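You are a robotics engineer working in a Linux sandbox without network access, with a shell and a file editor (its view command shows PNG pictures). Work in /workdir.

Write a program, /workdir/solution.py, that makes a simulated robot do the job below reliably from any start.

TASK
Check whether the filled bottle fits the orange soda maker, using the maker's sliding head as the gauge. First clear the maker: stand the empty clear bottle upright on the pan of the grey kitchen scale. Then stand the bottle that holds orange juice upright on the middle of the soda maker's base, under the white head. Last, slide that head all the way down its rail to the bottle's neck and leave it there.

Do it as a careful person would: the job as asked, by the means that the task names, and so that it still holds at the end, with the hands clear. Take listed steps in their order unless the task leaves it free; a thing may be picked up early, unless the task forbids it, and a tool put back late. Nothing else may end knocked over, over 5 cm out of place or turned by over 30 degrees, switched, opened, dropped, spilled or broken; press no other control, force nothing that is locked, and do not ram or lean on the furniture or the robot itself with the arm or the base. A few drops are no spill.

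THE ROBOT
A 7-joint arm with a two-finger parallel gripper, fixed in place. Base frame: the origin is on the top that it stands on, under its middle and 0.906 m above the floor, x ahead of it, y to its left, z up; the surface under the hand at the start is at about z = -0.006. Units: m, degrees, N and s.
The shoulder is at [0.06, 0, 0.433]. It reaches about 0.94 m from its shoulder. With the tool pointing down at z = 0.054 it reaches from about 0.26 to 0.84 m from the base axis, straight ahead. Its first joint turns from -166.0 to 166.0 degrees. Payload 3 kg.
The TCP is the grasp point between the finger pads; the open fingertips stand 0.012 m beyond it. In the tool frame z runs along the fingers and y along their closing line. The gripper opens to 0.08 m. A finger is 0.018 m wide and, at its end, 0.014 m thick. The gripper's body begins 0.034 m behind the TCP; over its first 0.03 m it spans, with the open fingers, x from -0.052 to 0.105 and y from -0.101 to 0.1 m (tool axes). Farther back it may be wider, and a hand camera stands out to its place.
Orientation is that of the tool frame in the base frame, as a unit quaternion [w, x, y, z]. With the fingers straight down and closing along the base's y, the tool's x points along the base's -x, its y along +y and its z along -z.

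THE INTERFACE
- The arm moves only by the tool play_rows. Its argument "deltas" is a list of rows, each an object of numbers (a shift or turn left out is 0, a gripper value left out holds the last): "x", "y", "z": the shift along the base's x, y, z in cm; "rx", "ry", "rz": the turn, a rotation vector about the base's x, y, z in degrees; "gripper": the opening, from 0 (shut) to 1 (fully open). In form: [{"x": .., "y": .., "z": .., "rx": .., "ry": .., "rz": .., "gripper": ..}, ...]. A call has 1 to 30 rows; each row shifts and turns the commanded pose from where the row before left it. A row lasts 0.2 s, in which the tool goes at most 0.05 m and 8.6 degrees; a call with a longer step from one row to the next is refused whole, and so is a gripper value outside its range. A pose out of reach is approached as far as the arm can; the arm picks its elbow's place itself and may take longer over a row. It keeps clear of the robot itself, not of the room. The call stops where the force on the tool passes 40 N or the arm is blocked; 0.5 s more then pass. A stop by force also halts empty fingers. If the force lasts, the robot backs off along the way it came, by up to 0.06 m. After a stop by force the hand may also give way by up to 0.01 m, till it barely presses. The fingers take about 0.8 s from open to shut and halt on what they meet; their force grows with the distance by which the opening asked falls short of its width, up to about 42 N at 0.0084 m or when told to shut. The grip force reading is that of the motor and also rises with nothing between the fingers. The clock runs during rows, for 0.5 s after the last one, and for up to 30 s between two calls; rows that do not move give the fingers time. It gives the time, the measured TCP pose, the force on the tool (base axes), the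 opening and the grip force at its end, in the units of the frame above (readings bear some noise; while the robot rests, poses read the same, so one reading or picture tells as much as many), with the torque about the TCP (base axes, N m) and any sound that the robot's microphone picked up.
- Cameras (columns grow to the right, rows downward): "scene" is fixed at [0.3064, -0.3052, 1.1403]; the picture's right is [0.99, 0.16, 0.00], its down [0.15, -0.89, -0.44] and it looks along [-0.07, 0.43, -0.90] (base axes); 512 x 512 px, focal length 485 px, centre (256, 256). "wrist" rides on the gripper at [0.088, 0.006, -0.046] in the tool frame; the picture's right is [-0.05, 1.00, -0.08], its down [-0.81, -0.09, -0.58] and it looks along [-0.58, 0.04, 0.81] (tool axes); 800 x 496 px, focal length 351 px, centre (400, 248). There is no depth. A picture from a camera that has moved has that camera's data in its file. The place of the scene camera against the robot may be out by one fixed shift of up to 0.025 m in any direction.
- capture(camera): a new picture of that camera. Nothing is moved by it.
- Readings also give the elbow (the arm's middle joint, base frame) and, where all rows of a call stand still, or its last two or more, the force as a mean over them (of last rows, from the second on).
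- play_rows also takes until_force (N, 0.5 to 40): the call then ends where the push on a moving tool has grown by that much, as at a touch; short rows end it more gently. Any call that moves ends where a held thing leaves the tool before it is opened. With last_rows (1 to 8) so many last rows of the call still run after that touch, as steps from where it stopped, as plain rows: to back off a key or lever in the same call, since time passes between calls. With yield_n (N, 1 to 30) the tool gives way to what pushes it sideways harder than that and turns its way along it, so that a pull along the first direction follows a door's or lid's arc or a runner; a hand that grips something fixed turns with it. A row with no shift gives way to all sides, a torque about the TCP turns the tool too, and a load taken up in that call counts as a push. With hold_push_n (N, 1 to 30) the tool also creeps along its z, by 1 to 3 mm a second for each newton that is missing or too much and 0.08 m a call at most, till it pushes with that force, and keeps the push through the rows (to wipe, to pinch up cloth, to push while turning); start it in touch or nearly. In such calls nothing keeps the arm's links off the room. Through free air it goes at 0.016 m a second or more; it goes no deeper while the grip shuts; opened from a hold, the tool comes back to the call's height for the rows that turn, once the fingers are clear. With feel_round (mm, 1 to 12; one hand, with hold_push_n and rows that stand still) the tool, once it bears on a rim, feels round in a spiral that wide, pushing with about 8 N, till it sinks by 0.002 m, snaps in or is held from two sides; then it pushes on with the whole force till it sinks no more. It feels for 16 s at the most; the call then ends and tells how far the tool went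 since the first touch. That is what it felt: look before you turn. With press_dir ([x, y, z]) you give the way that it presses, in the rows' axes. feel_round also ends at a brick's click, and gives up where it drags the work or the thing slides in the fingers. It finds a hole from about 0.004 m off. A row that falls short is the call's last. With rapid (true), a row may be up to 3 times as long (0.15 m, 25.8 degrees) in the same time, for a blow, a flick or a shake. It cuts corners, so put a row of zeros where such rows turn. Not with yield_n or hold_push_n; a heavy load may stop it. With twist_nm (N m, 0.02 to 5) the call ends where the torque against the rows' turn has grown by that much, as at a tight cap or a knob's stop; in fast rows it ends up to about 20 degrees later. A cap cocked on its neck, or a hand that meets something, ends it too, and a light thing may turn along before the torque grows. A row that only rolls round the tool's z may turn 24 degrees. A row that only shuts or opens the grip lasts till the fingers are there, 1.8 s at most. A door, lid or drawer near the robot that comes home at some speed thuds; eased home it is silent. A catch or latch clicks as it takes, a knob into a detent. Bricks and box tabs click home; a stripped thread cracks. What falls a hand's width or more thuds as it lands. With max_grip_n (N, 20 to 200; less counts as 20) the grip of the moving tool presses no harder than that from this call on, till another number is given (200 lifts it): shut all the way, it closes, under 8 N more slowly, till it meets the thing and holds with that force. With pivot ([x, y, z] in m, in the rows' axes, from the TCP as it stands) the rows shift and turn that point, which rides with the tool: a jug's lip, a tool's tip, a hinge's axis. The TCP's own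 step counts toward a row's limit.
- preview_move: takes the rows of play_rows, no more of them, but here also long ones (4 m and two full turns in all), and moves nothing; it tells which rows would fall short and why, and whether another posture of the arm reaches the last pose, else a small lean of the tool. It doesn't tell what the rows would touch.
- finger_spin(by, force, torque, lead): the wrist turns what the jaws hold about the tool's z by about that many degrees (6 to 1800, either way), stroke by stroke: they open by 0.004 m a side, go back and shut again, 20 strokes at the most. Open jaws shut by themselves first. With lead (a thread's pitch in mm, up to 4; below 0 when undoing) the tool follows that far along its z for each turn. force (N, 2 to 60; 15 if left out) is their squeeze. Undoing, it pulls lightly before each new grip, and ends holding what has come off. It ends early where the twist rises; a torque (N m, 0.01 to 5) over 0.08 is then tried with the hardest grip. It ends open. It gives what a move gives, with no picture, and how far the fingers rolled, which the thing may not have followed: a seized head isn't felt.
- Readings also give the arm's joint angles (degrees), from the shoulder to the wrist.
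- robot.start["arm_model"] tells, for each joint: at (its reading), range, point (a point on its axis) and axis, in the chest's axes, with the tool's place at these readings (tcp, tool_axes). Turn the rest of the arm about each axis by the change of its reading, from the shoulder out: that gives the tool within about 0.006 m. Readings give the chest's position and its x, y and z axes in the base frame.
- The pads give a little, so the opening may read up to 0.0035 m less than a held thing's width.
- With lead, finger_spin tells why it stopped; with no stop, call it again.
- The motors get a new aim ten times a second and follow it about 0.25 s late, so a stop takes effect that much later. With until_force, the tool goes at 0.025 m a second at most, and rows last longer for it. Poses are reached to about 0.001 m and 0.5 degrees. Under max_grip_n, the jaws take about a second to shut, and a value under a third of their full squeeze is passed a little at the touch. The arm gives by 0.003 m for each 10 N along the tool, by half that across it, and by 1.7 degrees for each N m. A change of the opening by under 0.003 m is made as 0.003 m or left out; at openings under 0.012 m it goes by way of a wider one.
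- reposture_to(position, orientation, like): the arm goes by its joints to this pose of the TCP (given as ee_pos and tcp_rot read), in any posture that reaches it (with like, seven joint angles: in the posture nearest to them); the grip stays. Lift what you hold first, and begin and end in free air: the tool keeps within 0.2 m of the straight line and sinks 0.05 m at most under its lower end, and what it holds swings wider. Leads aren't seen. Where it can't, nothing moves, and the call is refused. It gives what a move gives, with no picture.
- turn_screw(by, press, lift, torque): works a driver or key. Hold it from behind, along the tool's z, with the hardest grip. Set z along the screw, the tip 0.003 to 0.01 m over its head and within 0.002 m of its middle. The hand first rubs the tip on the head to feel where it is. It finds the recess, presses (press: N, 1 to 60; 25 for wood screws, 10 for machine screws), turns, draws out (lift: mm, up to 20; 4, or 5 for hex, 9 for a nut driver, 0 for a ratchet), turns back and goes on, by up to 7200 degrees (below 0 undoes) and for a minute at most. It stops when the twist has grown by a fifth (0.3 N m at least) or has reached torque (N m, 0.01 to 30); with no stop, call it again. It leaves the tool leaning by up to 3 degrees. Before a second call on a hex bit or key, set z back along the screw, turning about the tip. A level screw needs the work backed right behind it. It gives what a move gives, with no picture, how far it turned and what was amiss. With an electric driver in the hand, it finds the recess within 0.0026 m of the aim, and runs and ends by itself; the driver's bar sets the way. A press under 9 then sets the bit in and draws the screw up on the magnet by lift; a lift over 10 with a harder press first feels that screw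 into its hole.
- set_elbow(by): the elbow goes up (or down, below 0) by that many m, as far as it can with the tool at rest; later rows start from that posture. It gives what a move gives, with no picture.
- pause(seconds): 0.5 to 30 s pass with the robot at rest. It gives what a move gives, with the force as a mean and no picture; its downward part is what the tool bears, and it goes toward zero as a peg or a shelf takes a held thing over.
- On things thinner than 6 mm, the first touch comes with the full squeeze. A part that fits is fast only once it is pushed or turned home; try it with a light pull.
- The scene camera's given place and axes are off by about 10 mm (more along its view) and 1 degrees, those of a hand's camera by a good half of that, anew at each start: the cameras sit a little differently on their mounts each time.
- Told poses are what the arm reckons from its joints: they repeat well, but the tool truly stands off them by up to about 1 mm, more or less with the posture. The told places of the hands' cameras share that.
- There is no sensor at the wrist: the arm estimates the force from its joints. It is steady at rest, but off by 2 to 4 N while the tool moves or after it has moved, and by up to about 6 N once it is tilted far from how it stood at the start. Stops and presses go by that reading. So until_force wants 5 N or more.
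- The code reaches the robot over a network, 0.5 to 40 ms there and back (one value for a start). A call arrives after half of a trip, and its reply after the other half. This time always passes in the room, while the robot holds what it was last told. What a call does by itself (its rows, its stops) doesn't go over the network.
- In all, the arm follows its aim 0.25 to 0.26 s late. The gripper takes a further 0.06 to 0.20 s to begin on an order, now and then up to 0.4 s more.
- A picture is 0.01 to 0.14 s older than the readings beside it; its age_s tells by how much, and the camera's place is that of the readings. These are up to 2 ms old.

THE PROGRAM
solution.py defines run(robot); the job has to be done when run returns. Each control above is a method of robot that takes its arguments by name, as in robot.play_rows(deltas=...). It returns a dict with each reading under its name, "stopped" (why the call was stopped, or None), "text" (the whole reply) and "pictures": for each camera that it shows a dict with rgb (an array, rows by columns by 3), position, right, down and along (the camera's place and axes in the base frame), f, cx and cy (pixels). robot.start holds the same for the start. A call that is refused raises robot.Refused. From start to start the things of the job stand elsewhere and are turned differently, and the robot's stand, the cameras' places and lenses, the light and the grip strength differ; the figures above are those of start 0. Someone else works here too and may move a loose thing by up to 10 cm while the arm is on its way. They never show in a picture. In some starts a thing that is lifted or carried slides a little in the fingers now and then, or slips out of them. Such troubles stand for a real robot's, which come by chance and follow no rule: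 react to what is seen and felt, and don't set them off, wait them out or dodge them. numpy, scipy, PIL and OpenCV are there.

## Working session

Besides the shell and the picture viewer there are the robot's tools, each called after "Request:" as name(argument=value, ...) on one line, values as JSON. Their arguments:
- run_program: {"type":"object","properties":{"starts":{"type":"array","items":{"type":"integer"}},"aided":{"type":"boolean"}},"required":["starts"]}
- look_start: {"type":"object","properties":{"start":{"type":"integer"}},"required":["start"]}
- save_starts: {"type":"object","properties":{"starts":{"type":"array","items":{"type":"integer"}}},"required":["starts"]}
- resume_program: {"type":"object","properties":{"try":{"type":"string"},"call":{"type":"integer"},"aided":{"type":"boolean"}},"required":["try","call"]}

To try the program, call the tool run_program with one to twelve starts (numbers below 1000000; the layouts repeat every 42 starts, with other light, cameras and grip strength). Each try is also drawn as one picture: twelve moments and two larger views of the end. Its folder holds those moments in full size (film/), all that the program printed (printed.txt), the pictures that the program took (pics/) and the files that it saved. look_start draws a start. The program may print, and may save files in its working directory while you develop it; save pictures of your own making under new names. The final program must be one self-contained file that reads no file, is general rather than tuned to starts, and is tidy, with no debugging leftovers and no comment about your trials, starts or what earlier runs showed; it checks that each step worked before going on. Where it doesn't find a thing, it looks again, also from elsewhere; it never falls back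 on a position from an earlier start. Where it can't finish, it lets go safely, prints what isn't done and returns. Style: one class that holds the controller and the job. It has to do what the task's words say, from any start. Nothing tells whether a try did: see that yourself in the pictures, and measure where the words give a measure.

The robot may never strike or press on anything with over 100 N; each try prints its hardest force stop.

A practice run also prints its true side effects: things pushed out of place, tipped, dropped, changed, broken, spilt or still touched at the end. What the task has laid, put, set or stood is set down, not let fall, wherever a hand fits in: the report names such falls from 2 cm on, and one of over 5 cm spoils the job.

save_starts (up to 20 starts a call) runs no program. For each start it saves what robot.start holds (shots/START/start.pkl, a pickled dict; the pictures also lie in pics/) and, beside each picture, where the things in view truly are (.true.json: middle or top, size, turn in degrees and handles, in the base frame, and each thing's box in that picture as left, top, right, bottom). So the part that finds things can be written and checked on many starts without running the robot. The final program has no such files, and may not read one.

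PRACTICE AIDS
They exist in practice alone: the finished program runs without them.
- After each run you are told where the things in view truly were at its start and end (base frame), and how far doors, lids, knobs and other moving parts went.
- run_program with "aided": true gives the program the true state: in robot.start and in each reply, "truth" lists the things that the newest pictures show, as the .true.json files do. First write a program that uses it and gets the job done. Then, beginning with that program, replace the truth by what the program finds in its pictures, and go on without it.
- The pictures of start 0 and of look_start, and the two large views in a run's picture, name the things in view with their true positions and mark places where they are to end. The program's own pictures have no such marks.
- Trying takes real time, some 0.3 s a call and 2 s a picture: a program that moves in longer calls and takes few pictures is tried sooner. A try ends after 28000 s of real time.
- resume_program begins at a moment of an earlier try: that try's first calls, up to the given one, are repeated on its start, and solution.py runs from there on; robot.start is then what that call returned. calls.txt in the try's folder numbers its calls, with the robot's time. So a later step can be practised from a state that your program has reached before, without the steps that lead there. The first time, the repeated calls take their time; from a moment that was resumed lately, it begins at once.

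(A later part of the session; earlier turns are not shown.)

View /workdir/dev/scene0.png

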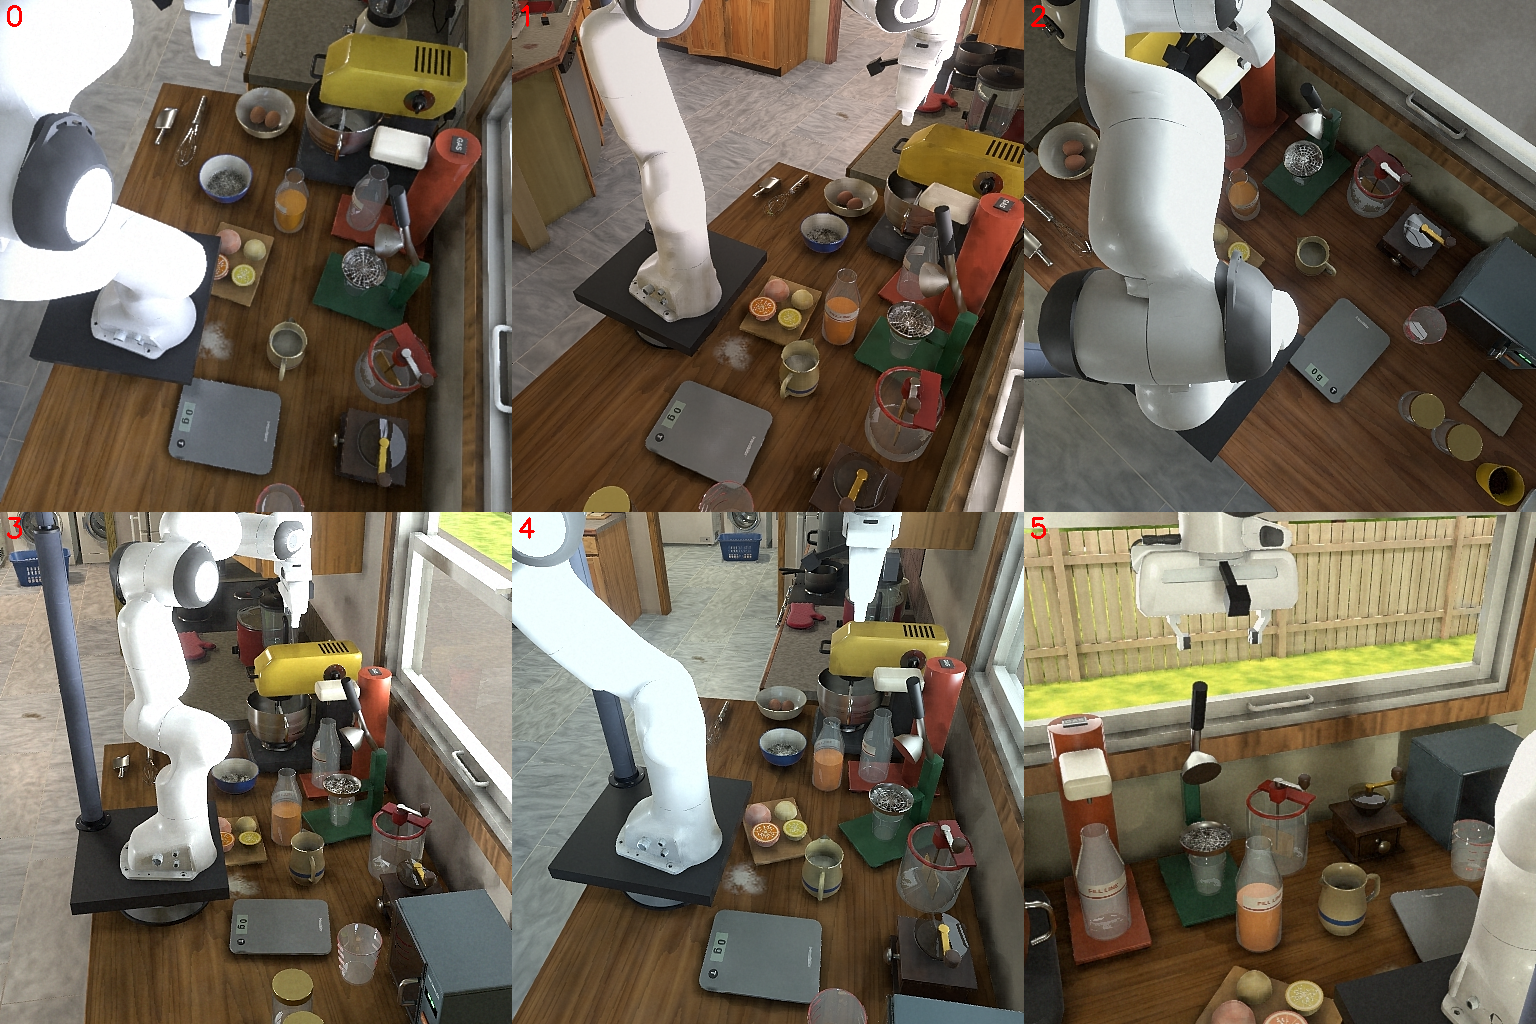

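View /workdir/dev/wrist0.png

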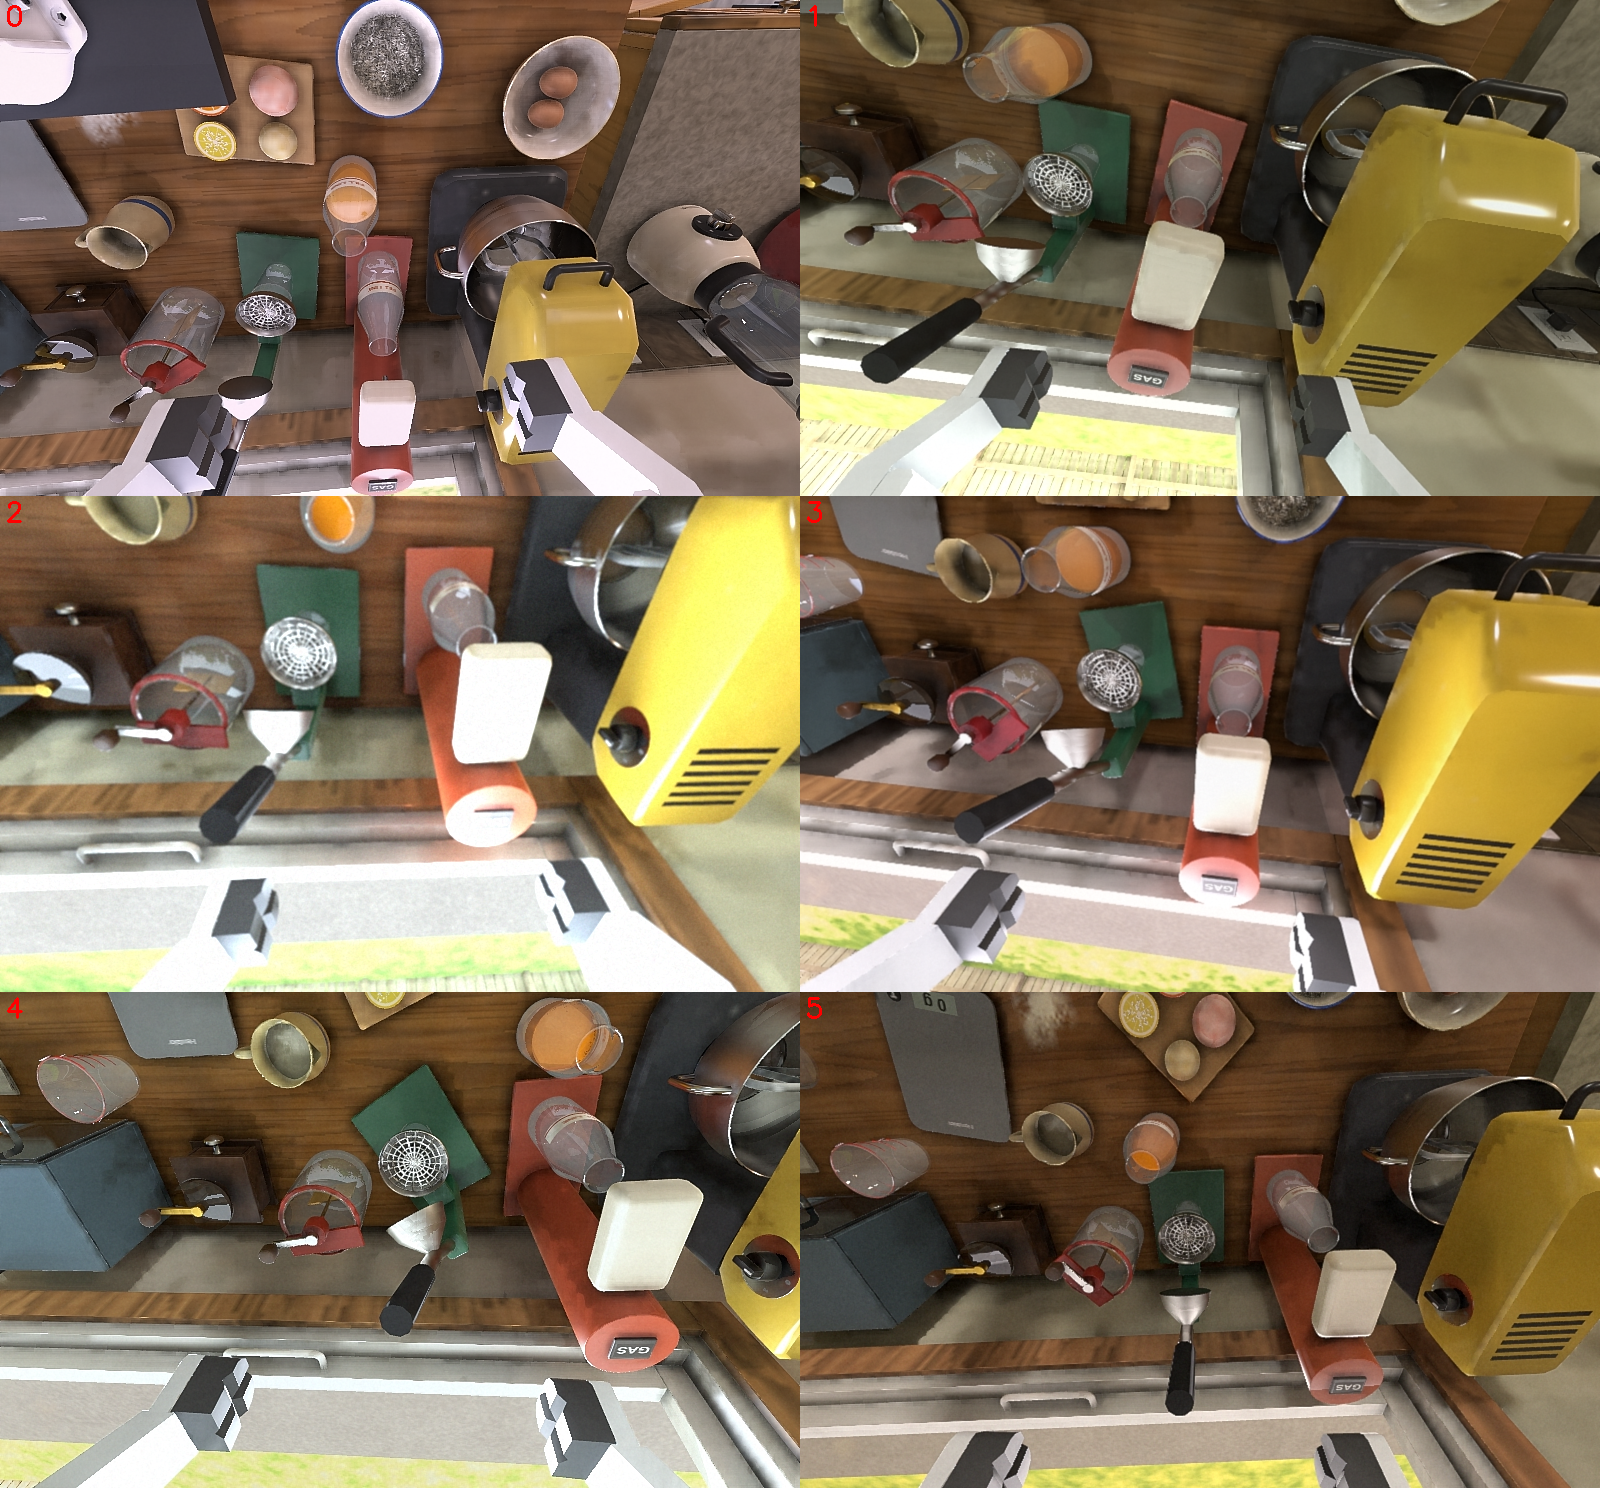

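View /workdir/dev/scene1.png

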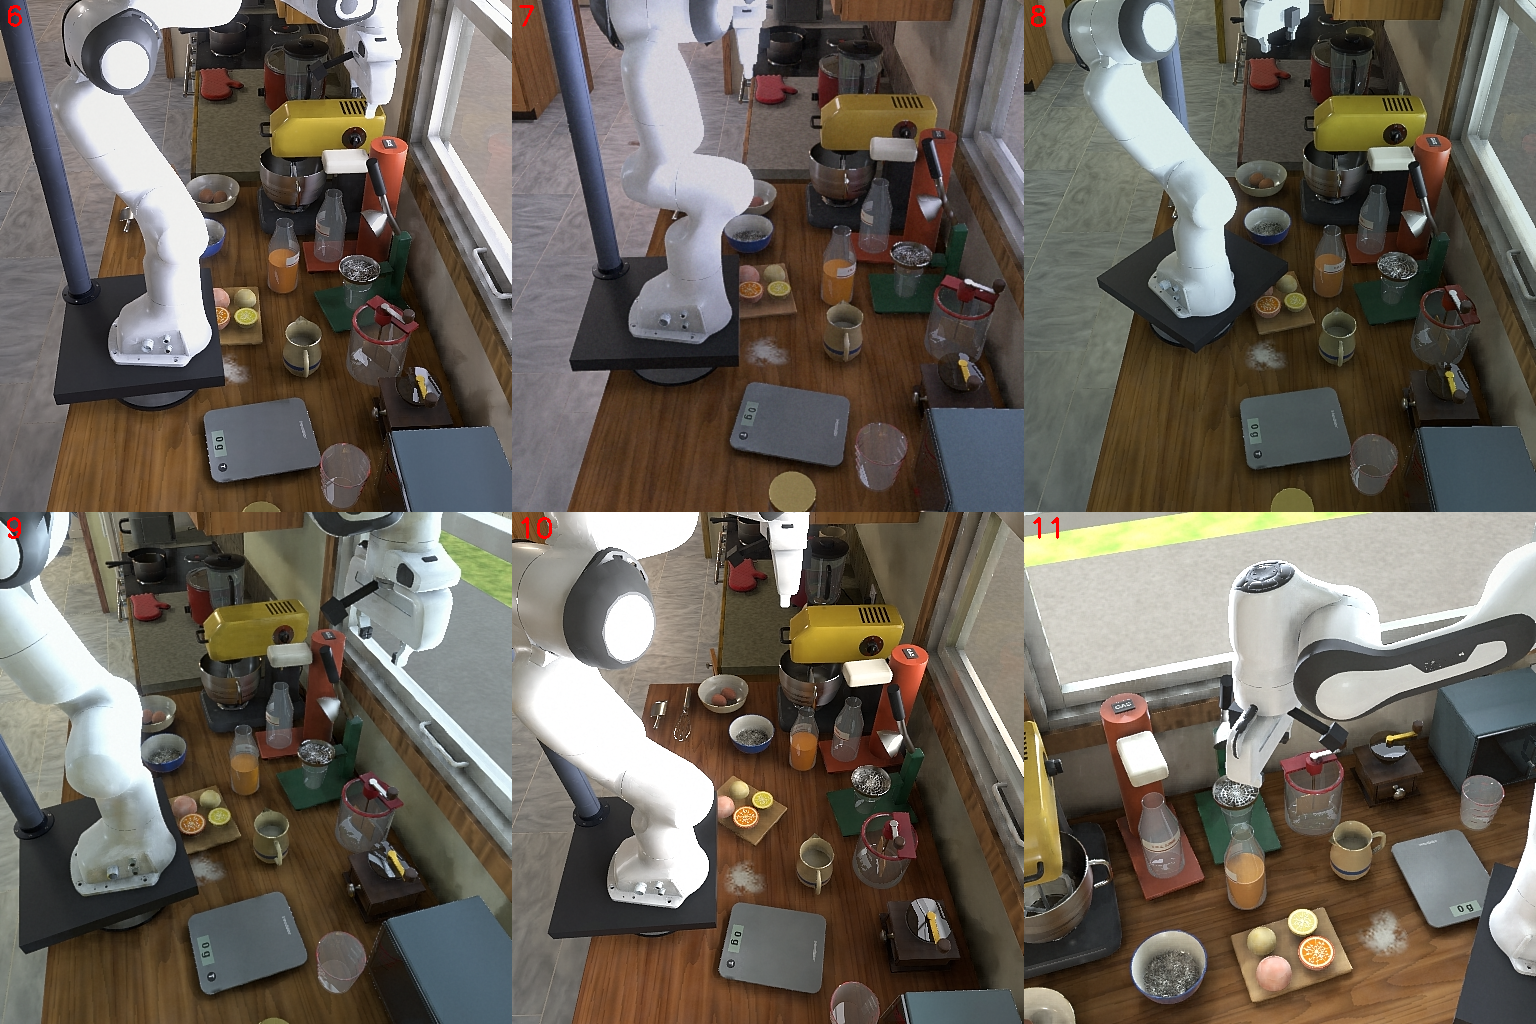

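View /workdir/dev/scene2.png

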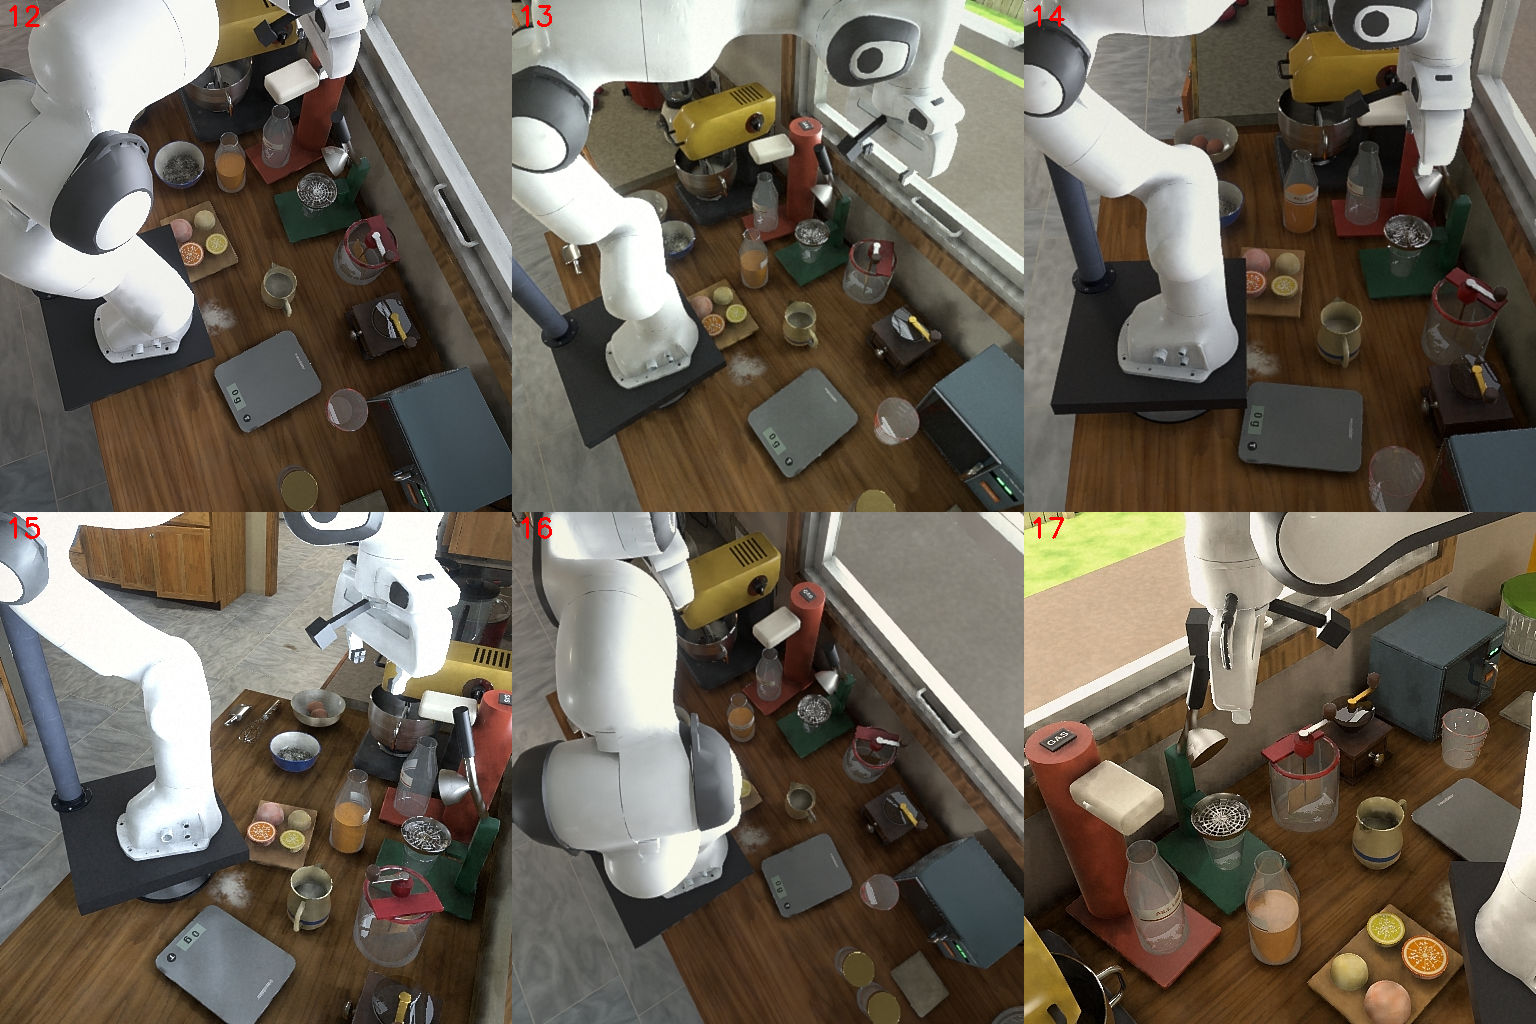

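```bash
cd /workdir; cat > dev/s3.py <<'E'
import pickle,json,numpy as np
from scipy.spatial.transform import Rotation as Ro
seen={}
for s in range(30):
    d=pickle.load(open(f'shots/{s}/start.pkl','rb'))
    t=json.load(open(f'shots/{s}/pics/000_scene.true.json'))['things']+json.load(open(f'shots/{s}/pics/000_wrist.true.json'))['things']
    for x in t: seen.setdefault(x['name'],(s,x))
    q=d['tcp_rot'];R=Ro.from_quat(q[1:]+q[:1]).as_matrix();w=d['pictures']['wrist']
    print(s,np.round(R.T@(w['position']-d['ee_pos']),3),np.round(R.T@w['along'],2),np.round(R.T@w['right'],2),w['f'])
for k,v in seen.items(): print(v)
E
python3 dev/s3.py
```

```text
0 [ 0.088  0.005 -0.046] [-0.58  0.04  0.81] [-0.05  1.   -0.08] 350.6
1 [ 0.093  0.004 -0.045] [-0.61  0.    0.79] [0.07 1.   0.05] 317.8
2 [ 0.085 -0.005 -0.045] [-0.6   0.02  0.8 ] [-0.03  1.   -0.05] 354.0
3 [ 0.092  0.003 -0.045] [-0.55 -0.06  0.84] [0.05 0.99 0.11] 333.4
4 [ 0.084 -0.001 -0.043] [-0.58 -0.05  0.82] [0.01 1.   0.07] 363.9
5 [ 0.091  0.002 -0.045] [-0.5   0.02  0.86] [ 0.03  1.   -0.01] 305.2
6 [ 0.091 -0.008 -0.043] [-0.52 -0.05  0.85] [-0.04  1.    0.03] 345.2
7 [ 0.095 -0.004 -0.047] [-0.5   0.05  0.86] [ 0.06  1.   -0.03] 326.7
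8 [ 0.087 -0.005 -0.046] [-0.63 -0.01  0.78] [-0.05  1.   -0.03] 304.2
9 [ 0.085 -0.003 -0.045] [-0.54 -0.04  0.84] [-0.1   0.99 -0.01] 328.4
10 [ 0.087 -0.007 -0.046] [-0.5  -0.02  0.87] [-0.09  1.   -0.03] 361.6
11 [ 0.085 -0.004 -0.042] [-0.54  0.04  0.84] [ 0.04  1.   -0.03] 359.0
12 [ 0.09  -0.    -0.045] [-0.6   0.05  0.8 ] [ 0.03  1.   -0.04] 340.7
13 [ 0.091  0.    -0.045] [-0.53  0.06  0.84] [ 0.08  1.   -0.03] 325.7
14 [ 0.089 -0.005 -0.047] [-0.6   0.05  0.8 ] [ 0.05  1.   -0.02] 320.6
15 [ 0.084 -0.005 -0.042] [-0.6   0.05  0.8 ] [ 0.07  1.   -0.01] 335.4
16 [ 0.084 -0.004 -0.043] [-0.5   0.02  0.87] [ 0.02  1.   -0.01] 309.3
17 [ 0.09  -0.004 -0.046] [-0.53 -0.06  0.84] [-0.08  1.    0.02] 358.9
18 [ 0.086 -0.005 -0.043] [-0.57 -0.04  0.82] [0.01 1.   0.05] 333.2
19 [ 0.084 -0.001 -0.046] [-0.6  -0.06  0.8 ] [0.02 1.   0.09] 362.8
20 [ 0.09  -0.003 -0.047] [-0.61  0.02  0.8 ] [-0.05  1.   -0.06] 327.6
21 [ 0.09  -0.007 -0.046] [-0.63 -0.    0.78] [0.01 1.   0.01] 324.2
22 [ 0.084 -0.007 -0.041] [-0.59 -0.03  0.81] [-0.    1.    0.04] 324.0
23 [ 0.09   0.    -0.043] [-0.56 -0.02  0.83] [-0.01  1.    0.02] 322.4
24 [ 0.084 -0.002 -0.044] [-0.57  0.01  0.82] [-0.01  1.   -0.02] 363.1
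25 [ 0.086  0.001 -0.044] [-0.57  0.06  0.82] [ 0.09  1.   -0.02] 292.0
26 [ 0.093 -0.004 -0.046] [-0.53 -0.05  0.85] [-0.07  1.    0.01] 301.0
27 [ 0.087  0.001 -0.041] [-0.54  0.07  0.84] [ 0.1   1.   -0.02] 293.1
28 [ 0.087 -0.004 -0.045] [-0.56  0.    0.83] [-0.01  1.   -0.01] 318.7
29 [ 0.091 -0.002 -0.044] [-0.51  0.02  0.86] [-0.03  1.   -0.04] 294.5
(0, {'name': 'soda bottle', 'centre': [0.485, 0.374, 0.113], 'size': [0.08, 0.077, 0.206], 'yaw': -98.0, 'tilt': 0, 'foot_top_z': [0.01, 0.216], 'box': [346, 165, 389, 231]})
(0, {'name': 'kitchen scale pan', 'top': [0.248, -0.188, 0.012], 'size': [0.146, 0.14], 'yaw': -91.0})
(0, {'name': 'soda maker base', 'top': [0.485, 0.374, 0.01], 'size': [0.028, 0.028], 'yaw': -98.0})
(0, {'name': 'soda maker head', 'centre': [0.506, 0.371, 0.311], 'handles': [[0.47, 0.376, 0.312]], 'moves': 'slides', 'axis': [0.0, 0.0, -1.0], 'now': 0.0004, 'shut_open': [0.0, 0.075], 'box': [370, 126, 430, 169]})
(1, {'name': 'soda maker gas button', 'centre': [0.635, 0.32, 0.361], 'handles': [[0.635, 0.32, 0.363]], 'moves': 'slides', 'axis': [0.0, 0.0, -1.0], 'now': -0.0, 'shut_open': [0.0, 0.003], 'box': [481, 197, 503, 213]})
(1, {'name': 'stand mixer speed dial', 'centre': [0.594, 0.491, 0.286], 'handles': [[0.594, 0.492, 0.286]], 'moves': 'turns', 'axis': [0.06, 1.0, 0.0], 'pivot': [0.595, 0.502, 0.286], 'now': 0.0, 'shut_open': [0.0, 120.0], 'box': [468, 178, 483, 195]})
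(1, {'name': 'stand mixer head', 'centre': [0.525, 0.568, 0.284], 'handles': [[0.348, 0.579, 0.286]], 'moves': 'turns', 'axis': [0.06, 1.0, 0.0], 'pivot': [0.649, 0.56, 0.23], 'now': -0.0, 'shut_open': [0.0, 50.0], 'box': [380, 123, 512, 200]})
(1, {'name': 'citrus press lever', 'centre': [0.566, 0.144, 0.31], 'handles': [[0.546, 0.147, 0.404]], 'moves': 'turns', 'axis': [0.11, 0.99, 0.0], 'pivot': [0.644, 0.136, 0.198], 'now': 59.9, 'shut_open': [-8.0, 70.0], 'box': [407, 205, 455, 313]})
(1, {'name': 'soda maker', 'centre': [0.566, 0.334, 0.178], 'size': [0.13, 0.24, 0.36], 'yaw': -102.0, 'tilt': 0, 'foot_top_z': [-0.002, 0.358], 'box': [366, 193, 512, 334]})
(1, {'name': 'stand mixer beater', 'centre': [0.444, 0.573, 0.129], 'moves': 'turns', 'axis': [0.0, 0.0, 1.0], 'pivot': [0.444, 0.573, 0.186], 'now': 0.0, 'shut_open': [0.0, 180.0], 'box': [402, 188, 414, 206]})
(1, {'name': 'mixer bowl', 'centre': [0.443, 0.555, 0.114], 'size': [0.237, 0.2, 0.15], 'yaw': -94.0, 'tilt': 0, 'foot_top_z': [0.039, 0.189], 'handles': [[0.436, 0.443, 0.139]], 'box': [372, 169, 425, 237]})
(4, {'name': 'kitchen window sash', 'centre': [0.745, 0.013, 0.477], 'handles': [[0.702, 0.01, 0.29]], 'moves': 'slides', 'axis': [0.0, 0.0, 1.0], 'now': -0.0, 'shut_open': [0.0, 0.305], 'box': [473, 35, 512, 247]})
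(6, {'name': 'churn crank', 'centre': [0.519, -0.1, 0.195], 'handles': [[0.528, -0.115, 0.206]], 'moves': 'turns', 'axis': [0.0, 0.0, -1.0], 'pivot': [0.498, -0.063, 0.176], 'now': -0.0, 'shut_open': [0.0, 360.0], 'box': [380, 303, 415, 325]})
(9, {'name': 'pepper mill crank', 'centre': [0.533, -0.28, 0.151], 'handles': [[0.531, -0.299, 0.163]], 'moves': 'turns', 'axis': [0.0, 0.0, -1.0], 'pivot': [0.539, -0.235, 0.133], 'now': -0.0, 'shut_open': [0.0, 360.0], 'box': [387, 338, 417, 371]})
(13, {'name': 'kitchen window lock', 'centre': [0.759, -0.177, 0.707], 'handles': [[0.731, -0.176, 0.708]], 'moves': 'turns', 'axis': [0.0, 0.0, 1.0], 'pivot': [0.761, -0.177, 0.675], 'now': 0.0, 'shut_open': [0.0, 90.0], 'box': [495, 32, 512, 49]})
(24, {'name': 'butter churn', 'centre': [0.484, -0.073, 0.085], 'size': [0.128, 0.122, 0.185], 'yaw': -85.0, 'tilt': 0, 'foot_top_z': [-0.008, 0.177], 'box': [354, 289, 432, 395]})
```

```bash
cd /workdir; cat > solution.py <<'E'
import numpy as np, pickle, time
from scipy.spatial.transform import Rotation as Ro
def rot(r): q=r['tcp_rot']; return Ro.from_quat(list(q[1:])+[q[0]]).as_matrix()
def tool(az,pitch):
    az,p=np.radians([az,pitch]); h=np.array([np.cos(az),np.sin(az),0]); up=np.array([0,0,1.])
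    z=h*np.cos(p)-up*np.sin(p); x=-h*np.sin(p)-up*np.cos(p)
    return np.column_stack([x,np.cross(z,x),z])
def run(robot):
    r=robot.start; log=[]
    T=r['truth']
    print(type(T), T if not isinstance(T,list) else len(T))
    def move(p,R,**k):
        nonlocal r
        d=np.array(p)-r['ee_pos']; w=Ro.from_matrix(R@rot(r).T).as_rotvec(degrees=True)
        n=int(max(np.linalg.norm(d)/0.04,np.linalg.norm(w)/7,1))+1
        row=dict(zip(['x','y','z','rx','ry','rz'],map(float,np.r_[d*100,w]/n)))
        pv=robot.preview_move(deltas=[row]*n); print('PV',{k:v for k,v in pv.items() if k not in('pictures','truth')})
        t=time.time(); r=robot.play_rows(deltas=[row]*n,**k)
        print(time.time()-t,list(r.get('pictures',{})),r['text'],np.round(p,4))
    def snap():
        c=robot.capture(camera='wrist'); log.append((dict(r),c))
        if len(log)==1: print(c.keys(),c['text'])
    E=np.array([0.485,0.374,0.01])
    for p,az,pi in [((0.33,0.25,0.5),35,90),((0.3,0.05,0.5),10,100),((0.3,-0.15,0.45),-30,115),((0.3,-0.2,0.3),0,115),((0.3,0.1,0.45),55,70),((0.34,0.22,0.36),48,55),((0.38,0.26,0.3),48,40),((0.42,0.305,0.26),48,40),((0.34,0.22,0.36),70,75),((0.3,0.37,0.45),-8,75),((0.42,0.38,0.45),-8,95)]:
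        move(p,tool(az,pi)); snap()
    log.append((dict(r),robot.capture(camera='scene')))
    pickle.dump(log,open('log.pkl','wb'))
E
```

```text
(no output)
```

Request:
run_program(starts=[0], aided=true)

```text
start 0: the program ran to its end; ended at 18 s after 34 calls; force stops 0; side effects: none; picture: runs/003_start0/film.png
truly, at the start (base frame, m): soda bottle middle [0.485, 0.374, 0.113], turned -98.0 degrees; kitchen scale pan top [0.248, -0.188, 0.012], turned -91.0 degrees; soda bottle middle [0.298, 0.346, 0.097], turned -87.0 degrees; soda maker base top [0.485, 0.374, 0.01], turned -98.0 degrees; soda maker head middle [0.506, 0.371, 0.311], slid to 0.0004 (shut 0.0, open 0.075)
truly, at the end (base frame, m): soda bottle middle [0.485, 0.374, 0.113], turned -98.0 degrees; kitchen scale pan top [0.248, -0.188, 0.012], turned -91.0 degrees; soda bottle middle [0.298, 0.346, 0.097], turned -87.0 degrees; soda maker base top [0.485, 0.374, 0.01], turned -98.0 degrees; soda maker head middle [0.506, 0.371, 0.311], slid to 0.0004 (shut 0.0, open 0.075); soda maker gas button middle [0.609, 0.357, 0.357], slid to -0.0 (shut 0.0, open 0.003); stand mixer speed dial middle [0.552, 0.525, 0.282], turned to 0.0 degrees (shut 0.0, open 120.0); citrus press lever middle [0.506, 0.172, 0.306], turned to 59.9 degrees (shut -8.0, open 70.0); stand mixer head middle [0.481, 0.601, 0.28], turned to -0.0 degrees (shut 0.0, open 50.0); soda maker middle [0.54, 0.367, 0.174], turned -98.0 degrees; stand mixer beater middle [0.4, 0.604, 0.125], turned to 0.0 degrees (shut 0.0, open 180.0); mixer bowl middle [0.399, 0.586, 0.11], turned -92.0 degrees
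truly, parts that move: soda maker head slides from 0 (shut) to 75 (open) mm: 0.4 at the start, 0.4 to 0.4 on the way, 0.4 at the end; citrus press lever turns from -8 (shut) to 70 (open) degrees: 59.9 at the start, 59.9 to 59.9 on the way, 59.9 at the end; soda maker gas button slides from 0 (shut) to 3 (open) mm: -0 at the start, -0 to -0 on the way, -0 at the end; stand mixer speed dial turns from 0 (shut) to 120 (open) degrees: 0 at the start, 0 to 0 on the way, 0 at the end; stand mixer head turns from 0 (shut) to 50 (open) degrees: -0 at the start, -0 to -0 on the way, -0 at the end; churn crank turns from 0 (shut) to 360 (open) degrees: -0 at the start, -0 to -0 on the way, -0 at the end; kitchen window sash slides from 0 (shut) to 305 (open) mm: -0 at the start, -0 to -0 on the way, -0 at the end; pepper mill crank turns from 0 (shut) to 360 (open) degrees: -0 at the start, -0 to -0 on the way, -0 at the end
ees; another posture of the arm reaches the last pose)", 'would fall short': "row 1, 2, 3, 4, 5, 6 (row 1: the arm would meet the robot's body; short by 0.038 m and 4.0 degrees; another posture of the arm reaches the last pose)"}
1.2192492485046387 [] time_s: 12.6
ee_pos: [0.3196, 0.159, 0.406]
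tcp_rot: [0.214, -0.419, 0.876, 0.104]
force: [0.0, -0.5, 1.0]
wrist_torque: [-0.1, -0.2, -0.04]
grip_width: 0.0801
gripper_force: 0.1
joint angles: [76.1, -93.0, -56.1, 173.6, -65.8, 70.6, 20.7]
elbow: [0.0501, -0.3248, 0.4629]
out of reach, approached as far as the arm can: row 1 (row 1: the arm would meet the robot's body; short by 0.038 m and 4.0 degrees)
joints allow a turn about the tool's z of: [90.0, 0.0]
chest position: [0.0, 0.0001, 0.433]
chest axes: [[1.0, 0.0, 0.0], [0.0, 1.0, 0.0], [0.0, 0.0, 1.0]] [0.42  0.305 0.26 ]
PV {'stopped': None, 'text': 'every row is in reach', 'every row is in reach': ''}
2.2301135063171387 [] time_s: 14.0
ee_pos: [0.3401, 0.2197, 0.3595]
tcp_rot: [0.106, -0.572, 0.81, 0.074]
force: [-0.3, -1.4, 0.5]
wrist_torque: [0.0, -0.04, 0.08]
grip_width: 0.0801
gripper_force: 0.1
joint angles: [97.0, -73.4, -65.9, 161.5, -64.9, 66.8, 10.3]
elbow: [0.171, -0.2819, 0.5559]
joints allow a turn about the tool's z of: [180.0, -220.0]
chest position: [0.0, 0.0001, 0.433]
chest axes: [[1.0, 0.0, 0.0], [0.0, 1.0, 0.0], [0.0, 0.0, 1.0]] [0.34 0.22 0.36]
PV {'stopped': None, 'text': 'every row is in reach', 'every row is in reach': ''}
4.507274866104126 [] time_s: 17.0
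ee_pos: [0.3004, 0.3703, 0.4494]
tcp_rot: [0.13, 0.072, 0.989, -0.009]
force: [0.7, -0.8, -0.4]
wrist_torque: [-0.18, 0.02, 0.07]
grip_width: 0.0801
gripper_force: 0.1
joint angles: [115.8, -33.3, -47.3, 138.2, -41.8, 69.3, 98.0]
elbow: [0.1701, -0.0879, 0.7279]
joints allow a turn about the tool's z of: [30.0, -330.0]
chest position: [0.0, 0.0001, 0.433]
chest axes: [[1.0, 0.0, 0.0], [0.0, 1.0, 0.0], [0.0, 0.0, 1.0]] [0.3  0.37 0.45]
PV {'stopped': None, 'text': 'every row is in reach', 'every row is in reach': ''}
1.8983778953552246 [] time_s: 18.2
ee_pos: [0.4204, 0.3792, 0.4508]
tcp_rot: [-0.044, 0.067, 0.997, 0.0]
force: [-0.8, -0.1, 0.0]
wrist_torque: [-0.13, 0.02, -0.06]
grip_width: 0.0801
gripper_force: 0.0
joint angles: [133.7, -27.2, -79.2, 117.7, -23.5, 72.1, 72.2]
elbow: [0.209, -0.0392, 0.721]
joints allow a turn about the tool's z of: [60.0, -310.0]
chest position: [0.0, 0.0001, 0.433]
chest axes: [[1.0, 0.0, 0.0], [0.0, 1.0, 0.0], [0.0, 0.0, 1.0]] [0.42 0.38 0.45]
```

```bash
cd /workdir; ls runs/003_start0 runs/003_start0/*/ | head -60; grep -v -e chest -e torque -e grip -e '^force' -e elbow: runs/003_start0/printed.txt | cut -c1-330 | head -60; python3 - <<'E'
import pickle,cv2,numpy as np
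L=pickle.load(open('runs/003_start0/log.pkl','rb'))
ims=[c['pictures']['wrist']['rgb'][:,:,::-1] for r,c in L[:-1]]
ims=[ims[i] for i in (0,2,3,4,8,10)]
cv2.imwrite('dev/m.png',np.vstack([np.hstack(ims[i*2:i*2+2]) for i in range(3)]))
E
```

```text
runs/003_start0:
calls.txt
film
film.png
log.pkl
pics
printed.txt
solution.py

runs/003_start0/film/:
00_0s.png
01_0s.png
02_6s.png
03_6s.png
04_11s.png
05_11s.png
06_17s.png
07_17s.png
08_18s.png
09_18s.png
10_18s.png
11_18s.png

runs/003_start0/pics/:
000_scene.json
000_scene.png
000_wrist.json
000_wrist.png
003_wrist.json
003_wrist.png
006_wrist.json
006_wrist.png
010_wrist.json
010_wrist.png
013_wrist.json
013_wrist.png
016_wrist.json
016_wrist.png
020_wrist.json
020_wrist.png
023_wrist.json
023_wrist.png
026_wrist.json
026_wrist.png
029_wrist.json
029_wrist.png
033_wrist.json
033_wrist.png
036_wrist.json
036_wrist.png
037_scene.json
037_scene.png
<class 'list'> 5
PV {'stopped': None, 'text': 'every row is in reach', 'every row is in reach': ''}
2.772137403488159 [] time_s: 1.8
ee_pos: [0.3298, 0.249, 0.4997]
tcp_rot: [-0.002, -0.303, 0.953, 0.0]
joint angles: [71.7, -38.2, -23.7, 141.1, -14.8, 75.3, 21.2]
joints allow a turn about the tool's z of: [130.0, -280.0]
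dict_keys(['stopped', 'text', 'taken', 'truth', 'pictures']) taken
PV {'stopped': None, 'text': 'every row is in reach', 'every row is in reach': ''}
2.6140964031219482 [] time_s: 3.6
ee_pos: [0.2989, 0.0509, 0.5008]
tcp_rot: [-0.084, -0.083, 0.993, -0.008]
joint angles: [52.0, -60.5, -27.3, 149.2, -19.0, 97.0, 29.1]
joints allow a turn about the tool's z of: [120.0, -280.0]
PV {'stopped': None, 'text': 'every row is in reach', 'every row is in reach': ''}
3.3034470081329346 [] time_s: 5.6
ee_pos: [0.3004, -0.1501, 0.4498]
tcp_rot: [-0.211, 0.253, 0.942, 0.057]
joint angles: [32.9, -54.8, -51.1, 141.8, -25.8, 103.1, 34.6]
joints allow a turn about the tool's z of: [110.0, -280.0]
PV {'stopped': None, 'text': 'every row is in reach', 'every row is in reach': ''}
2.4165730476379395 [] time_s: 7.2
ee_pos: [0.3008, -0.1995, 0.2997]
tcp_rot: [-0.216, -0.004, 0.976, -0.001]
joint angles: [41.3, -52.0, -72.8, 151.1, -52.1, 89.4, 9.2]
joints allow a turn about the tool's z of: [130.0, -230.0]
PV {'stopped': None, 'text': 'every row is in reach', 'every row is in reach': ''}
4.48063850402832 [] time_s: 9.8
ee_pos: [0.2993, 0.1004, 0.4493]
tcp_rot: [0.154, -0.455, 0.873, 0.08]
joint angles: [58.2, -86.7, -36.7, 170.1, -35.9, 74.7, -2.8]
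joints allow a turn about the tool's z of: [180.0, -210.0]
PV {'stopped': None, 'text': "would fall short: row 3, 4 (row 3: the arm would meet the robot's body; short by 0.039 m and 4.0 degrees; another posture of the arm reaches the last pose)", 'would fall short': "row 3, 4 (row 3: the arm would meet the robot's body; short by 0.039 m and 4.0 degrees; another posture of the arm reache
1.8565971851348877 [] time_s: 11.0
ee_pos: [0.3197, 0.1591, 0.406]
tcp_rot: [0.214, -0.42, 0.876, 0.104]
joint angles: [76.1, -93.0, -56.1, 173.6, -65.7, 70.6, 20.6]
out of reach, approached as far as the arm can: row 3 (row 3: the arm would meet the robot's body; short by 0.039 m and 4.0 degrees)
joints allow a turn about the tool's z of: [90.0, 0.0]
PV {'stopped': None, 'text': "would fall short: row 1, 2, 3, 4 (row 1: the arm would meet the robot's body; short by 0.04 m and 6.0 degrees; another posture of the arm reaches the last pose)", 'would fall short': "row 1, 2, 3, 4 (row 1: the arm would meet the robot's body; short by 0.04 m and 6.0 degrees; another posture of the 
1.091383934020996 [] time_s: 11.8
ee_pos: [0.3196, 0.159, 0.4059]
tcp_rot: [0.214, -0.419, 0.876, 0.104]
joint angles: [76.1, -93.0, -56.1, 173.6, -65.8, 70.6, 20.7]
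out of reach, approached as far as the arm can: row 1 (row 1: the arm would meet the robot's body; short by 0.04 m and 6.0 degrees)
joints allow a turn about the tool's z of: [90.0, 0.0]
PV {'stopped': None, 'text': "would fall short: row 1, 2, 3, 4, 5, 6 (row 1: the arm would meet the robot's body; short by 0.038 m and 4.0 degrees; another posture of the arm reaches the last pose)", 'would fall short': "row 1, 2, 3, 4, 5, 6 (row 1: the arm would meet the robot's body; short by 0.038 m and 4.0 degrees; another p
1.2192492485046387 [] time_s: 12.6
ee_pos: [0.3196, 0.159, 0.406]
tcp_rot: [0.214, -0.419, 0.876, 0.104]
joint angles: [76.1, -93.0, -56.1, 173.6, -65.8, 70.6, 20.7]
out of reach, approached as far as the arm can: row 1 (row 1: the arm would meet the robot's body; short by 0.038 m and 4.0 degrees)
joints allow a turn about the tool's z of: [90.0, 0.0]
PV {'stopped': None, 'text': 'every row is in reach', 'every row is in reach': ''}
2.2301135063171387 [] time_s: 14.0
ee_pos: [0.3401, 0.2197, 0.3595]
tcp_rot: [0.106, -0.572, 0.81, 0.074]
joint angles: [97.0, -73.4, -65.9, 161.5, -64.9, 66.8, 10.3]
joints allow a turn about the tool's z of: [180.0, -220.0]
PV {'stopped': None, 'text': 'every row is in reach', 'every row is in reach': ''}
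```

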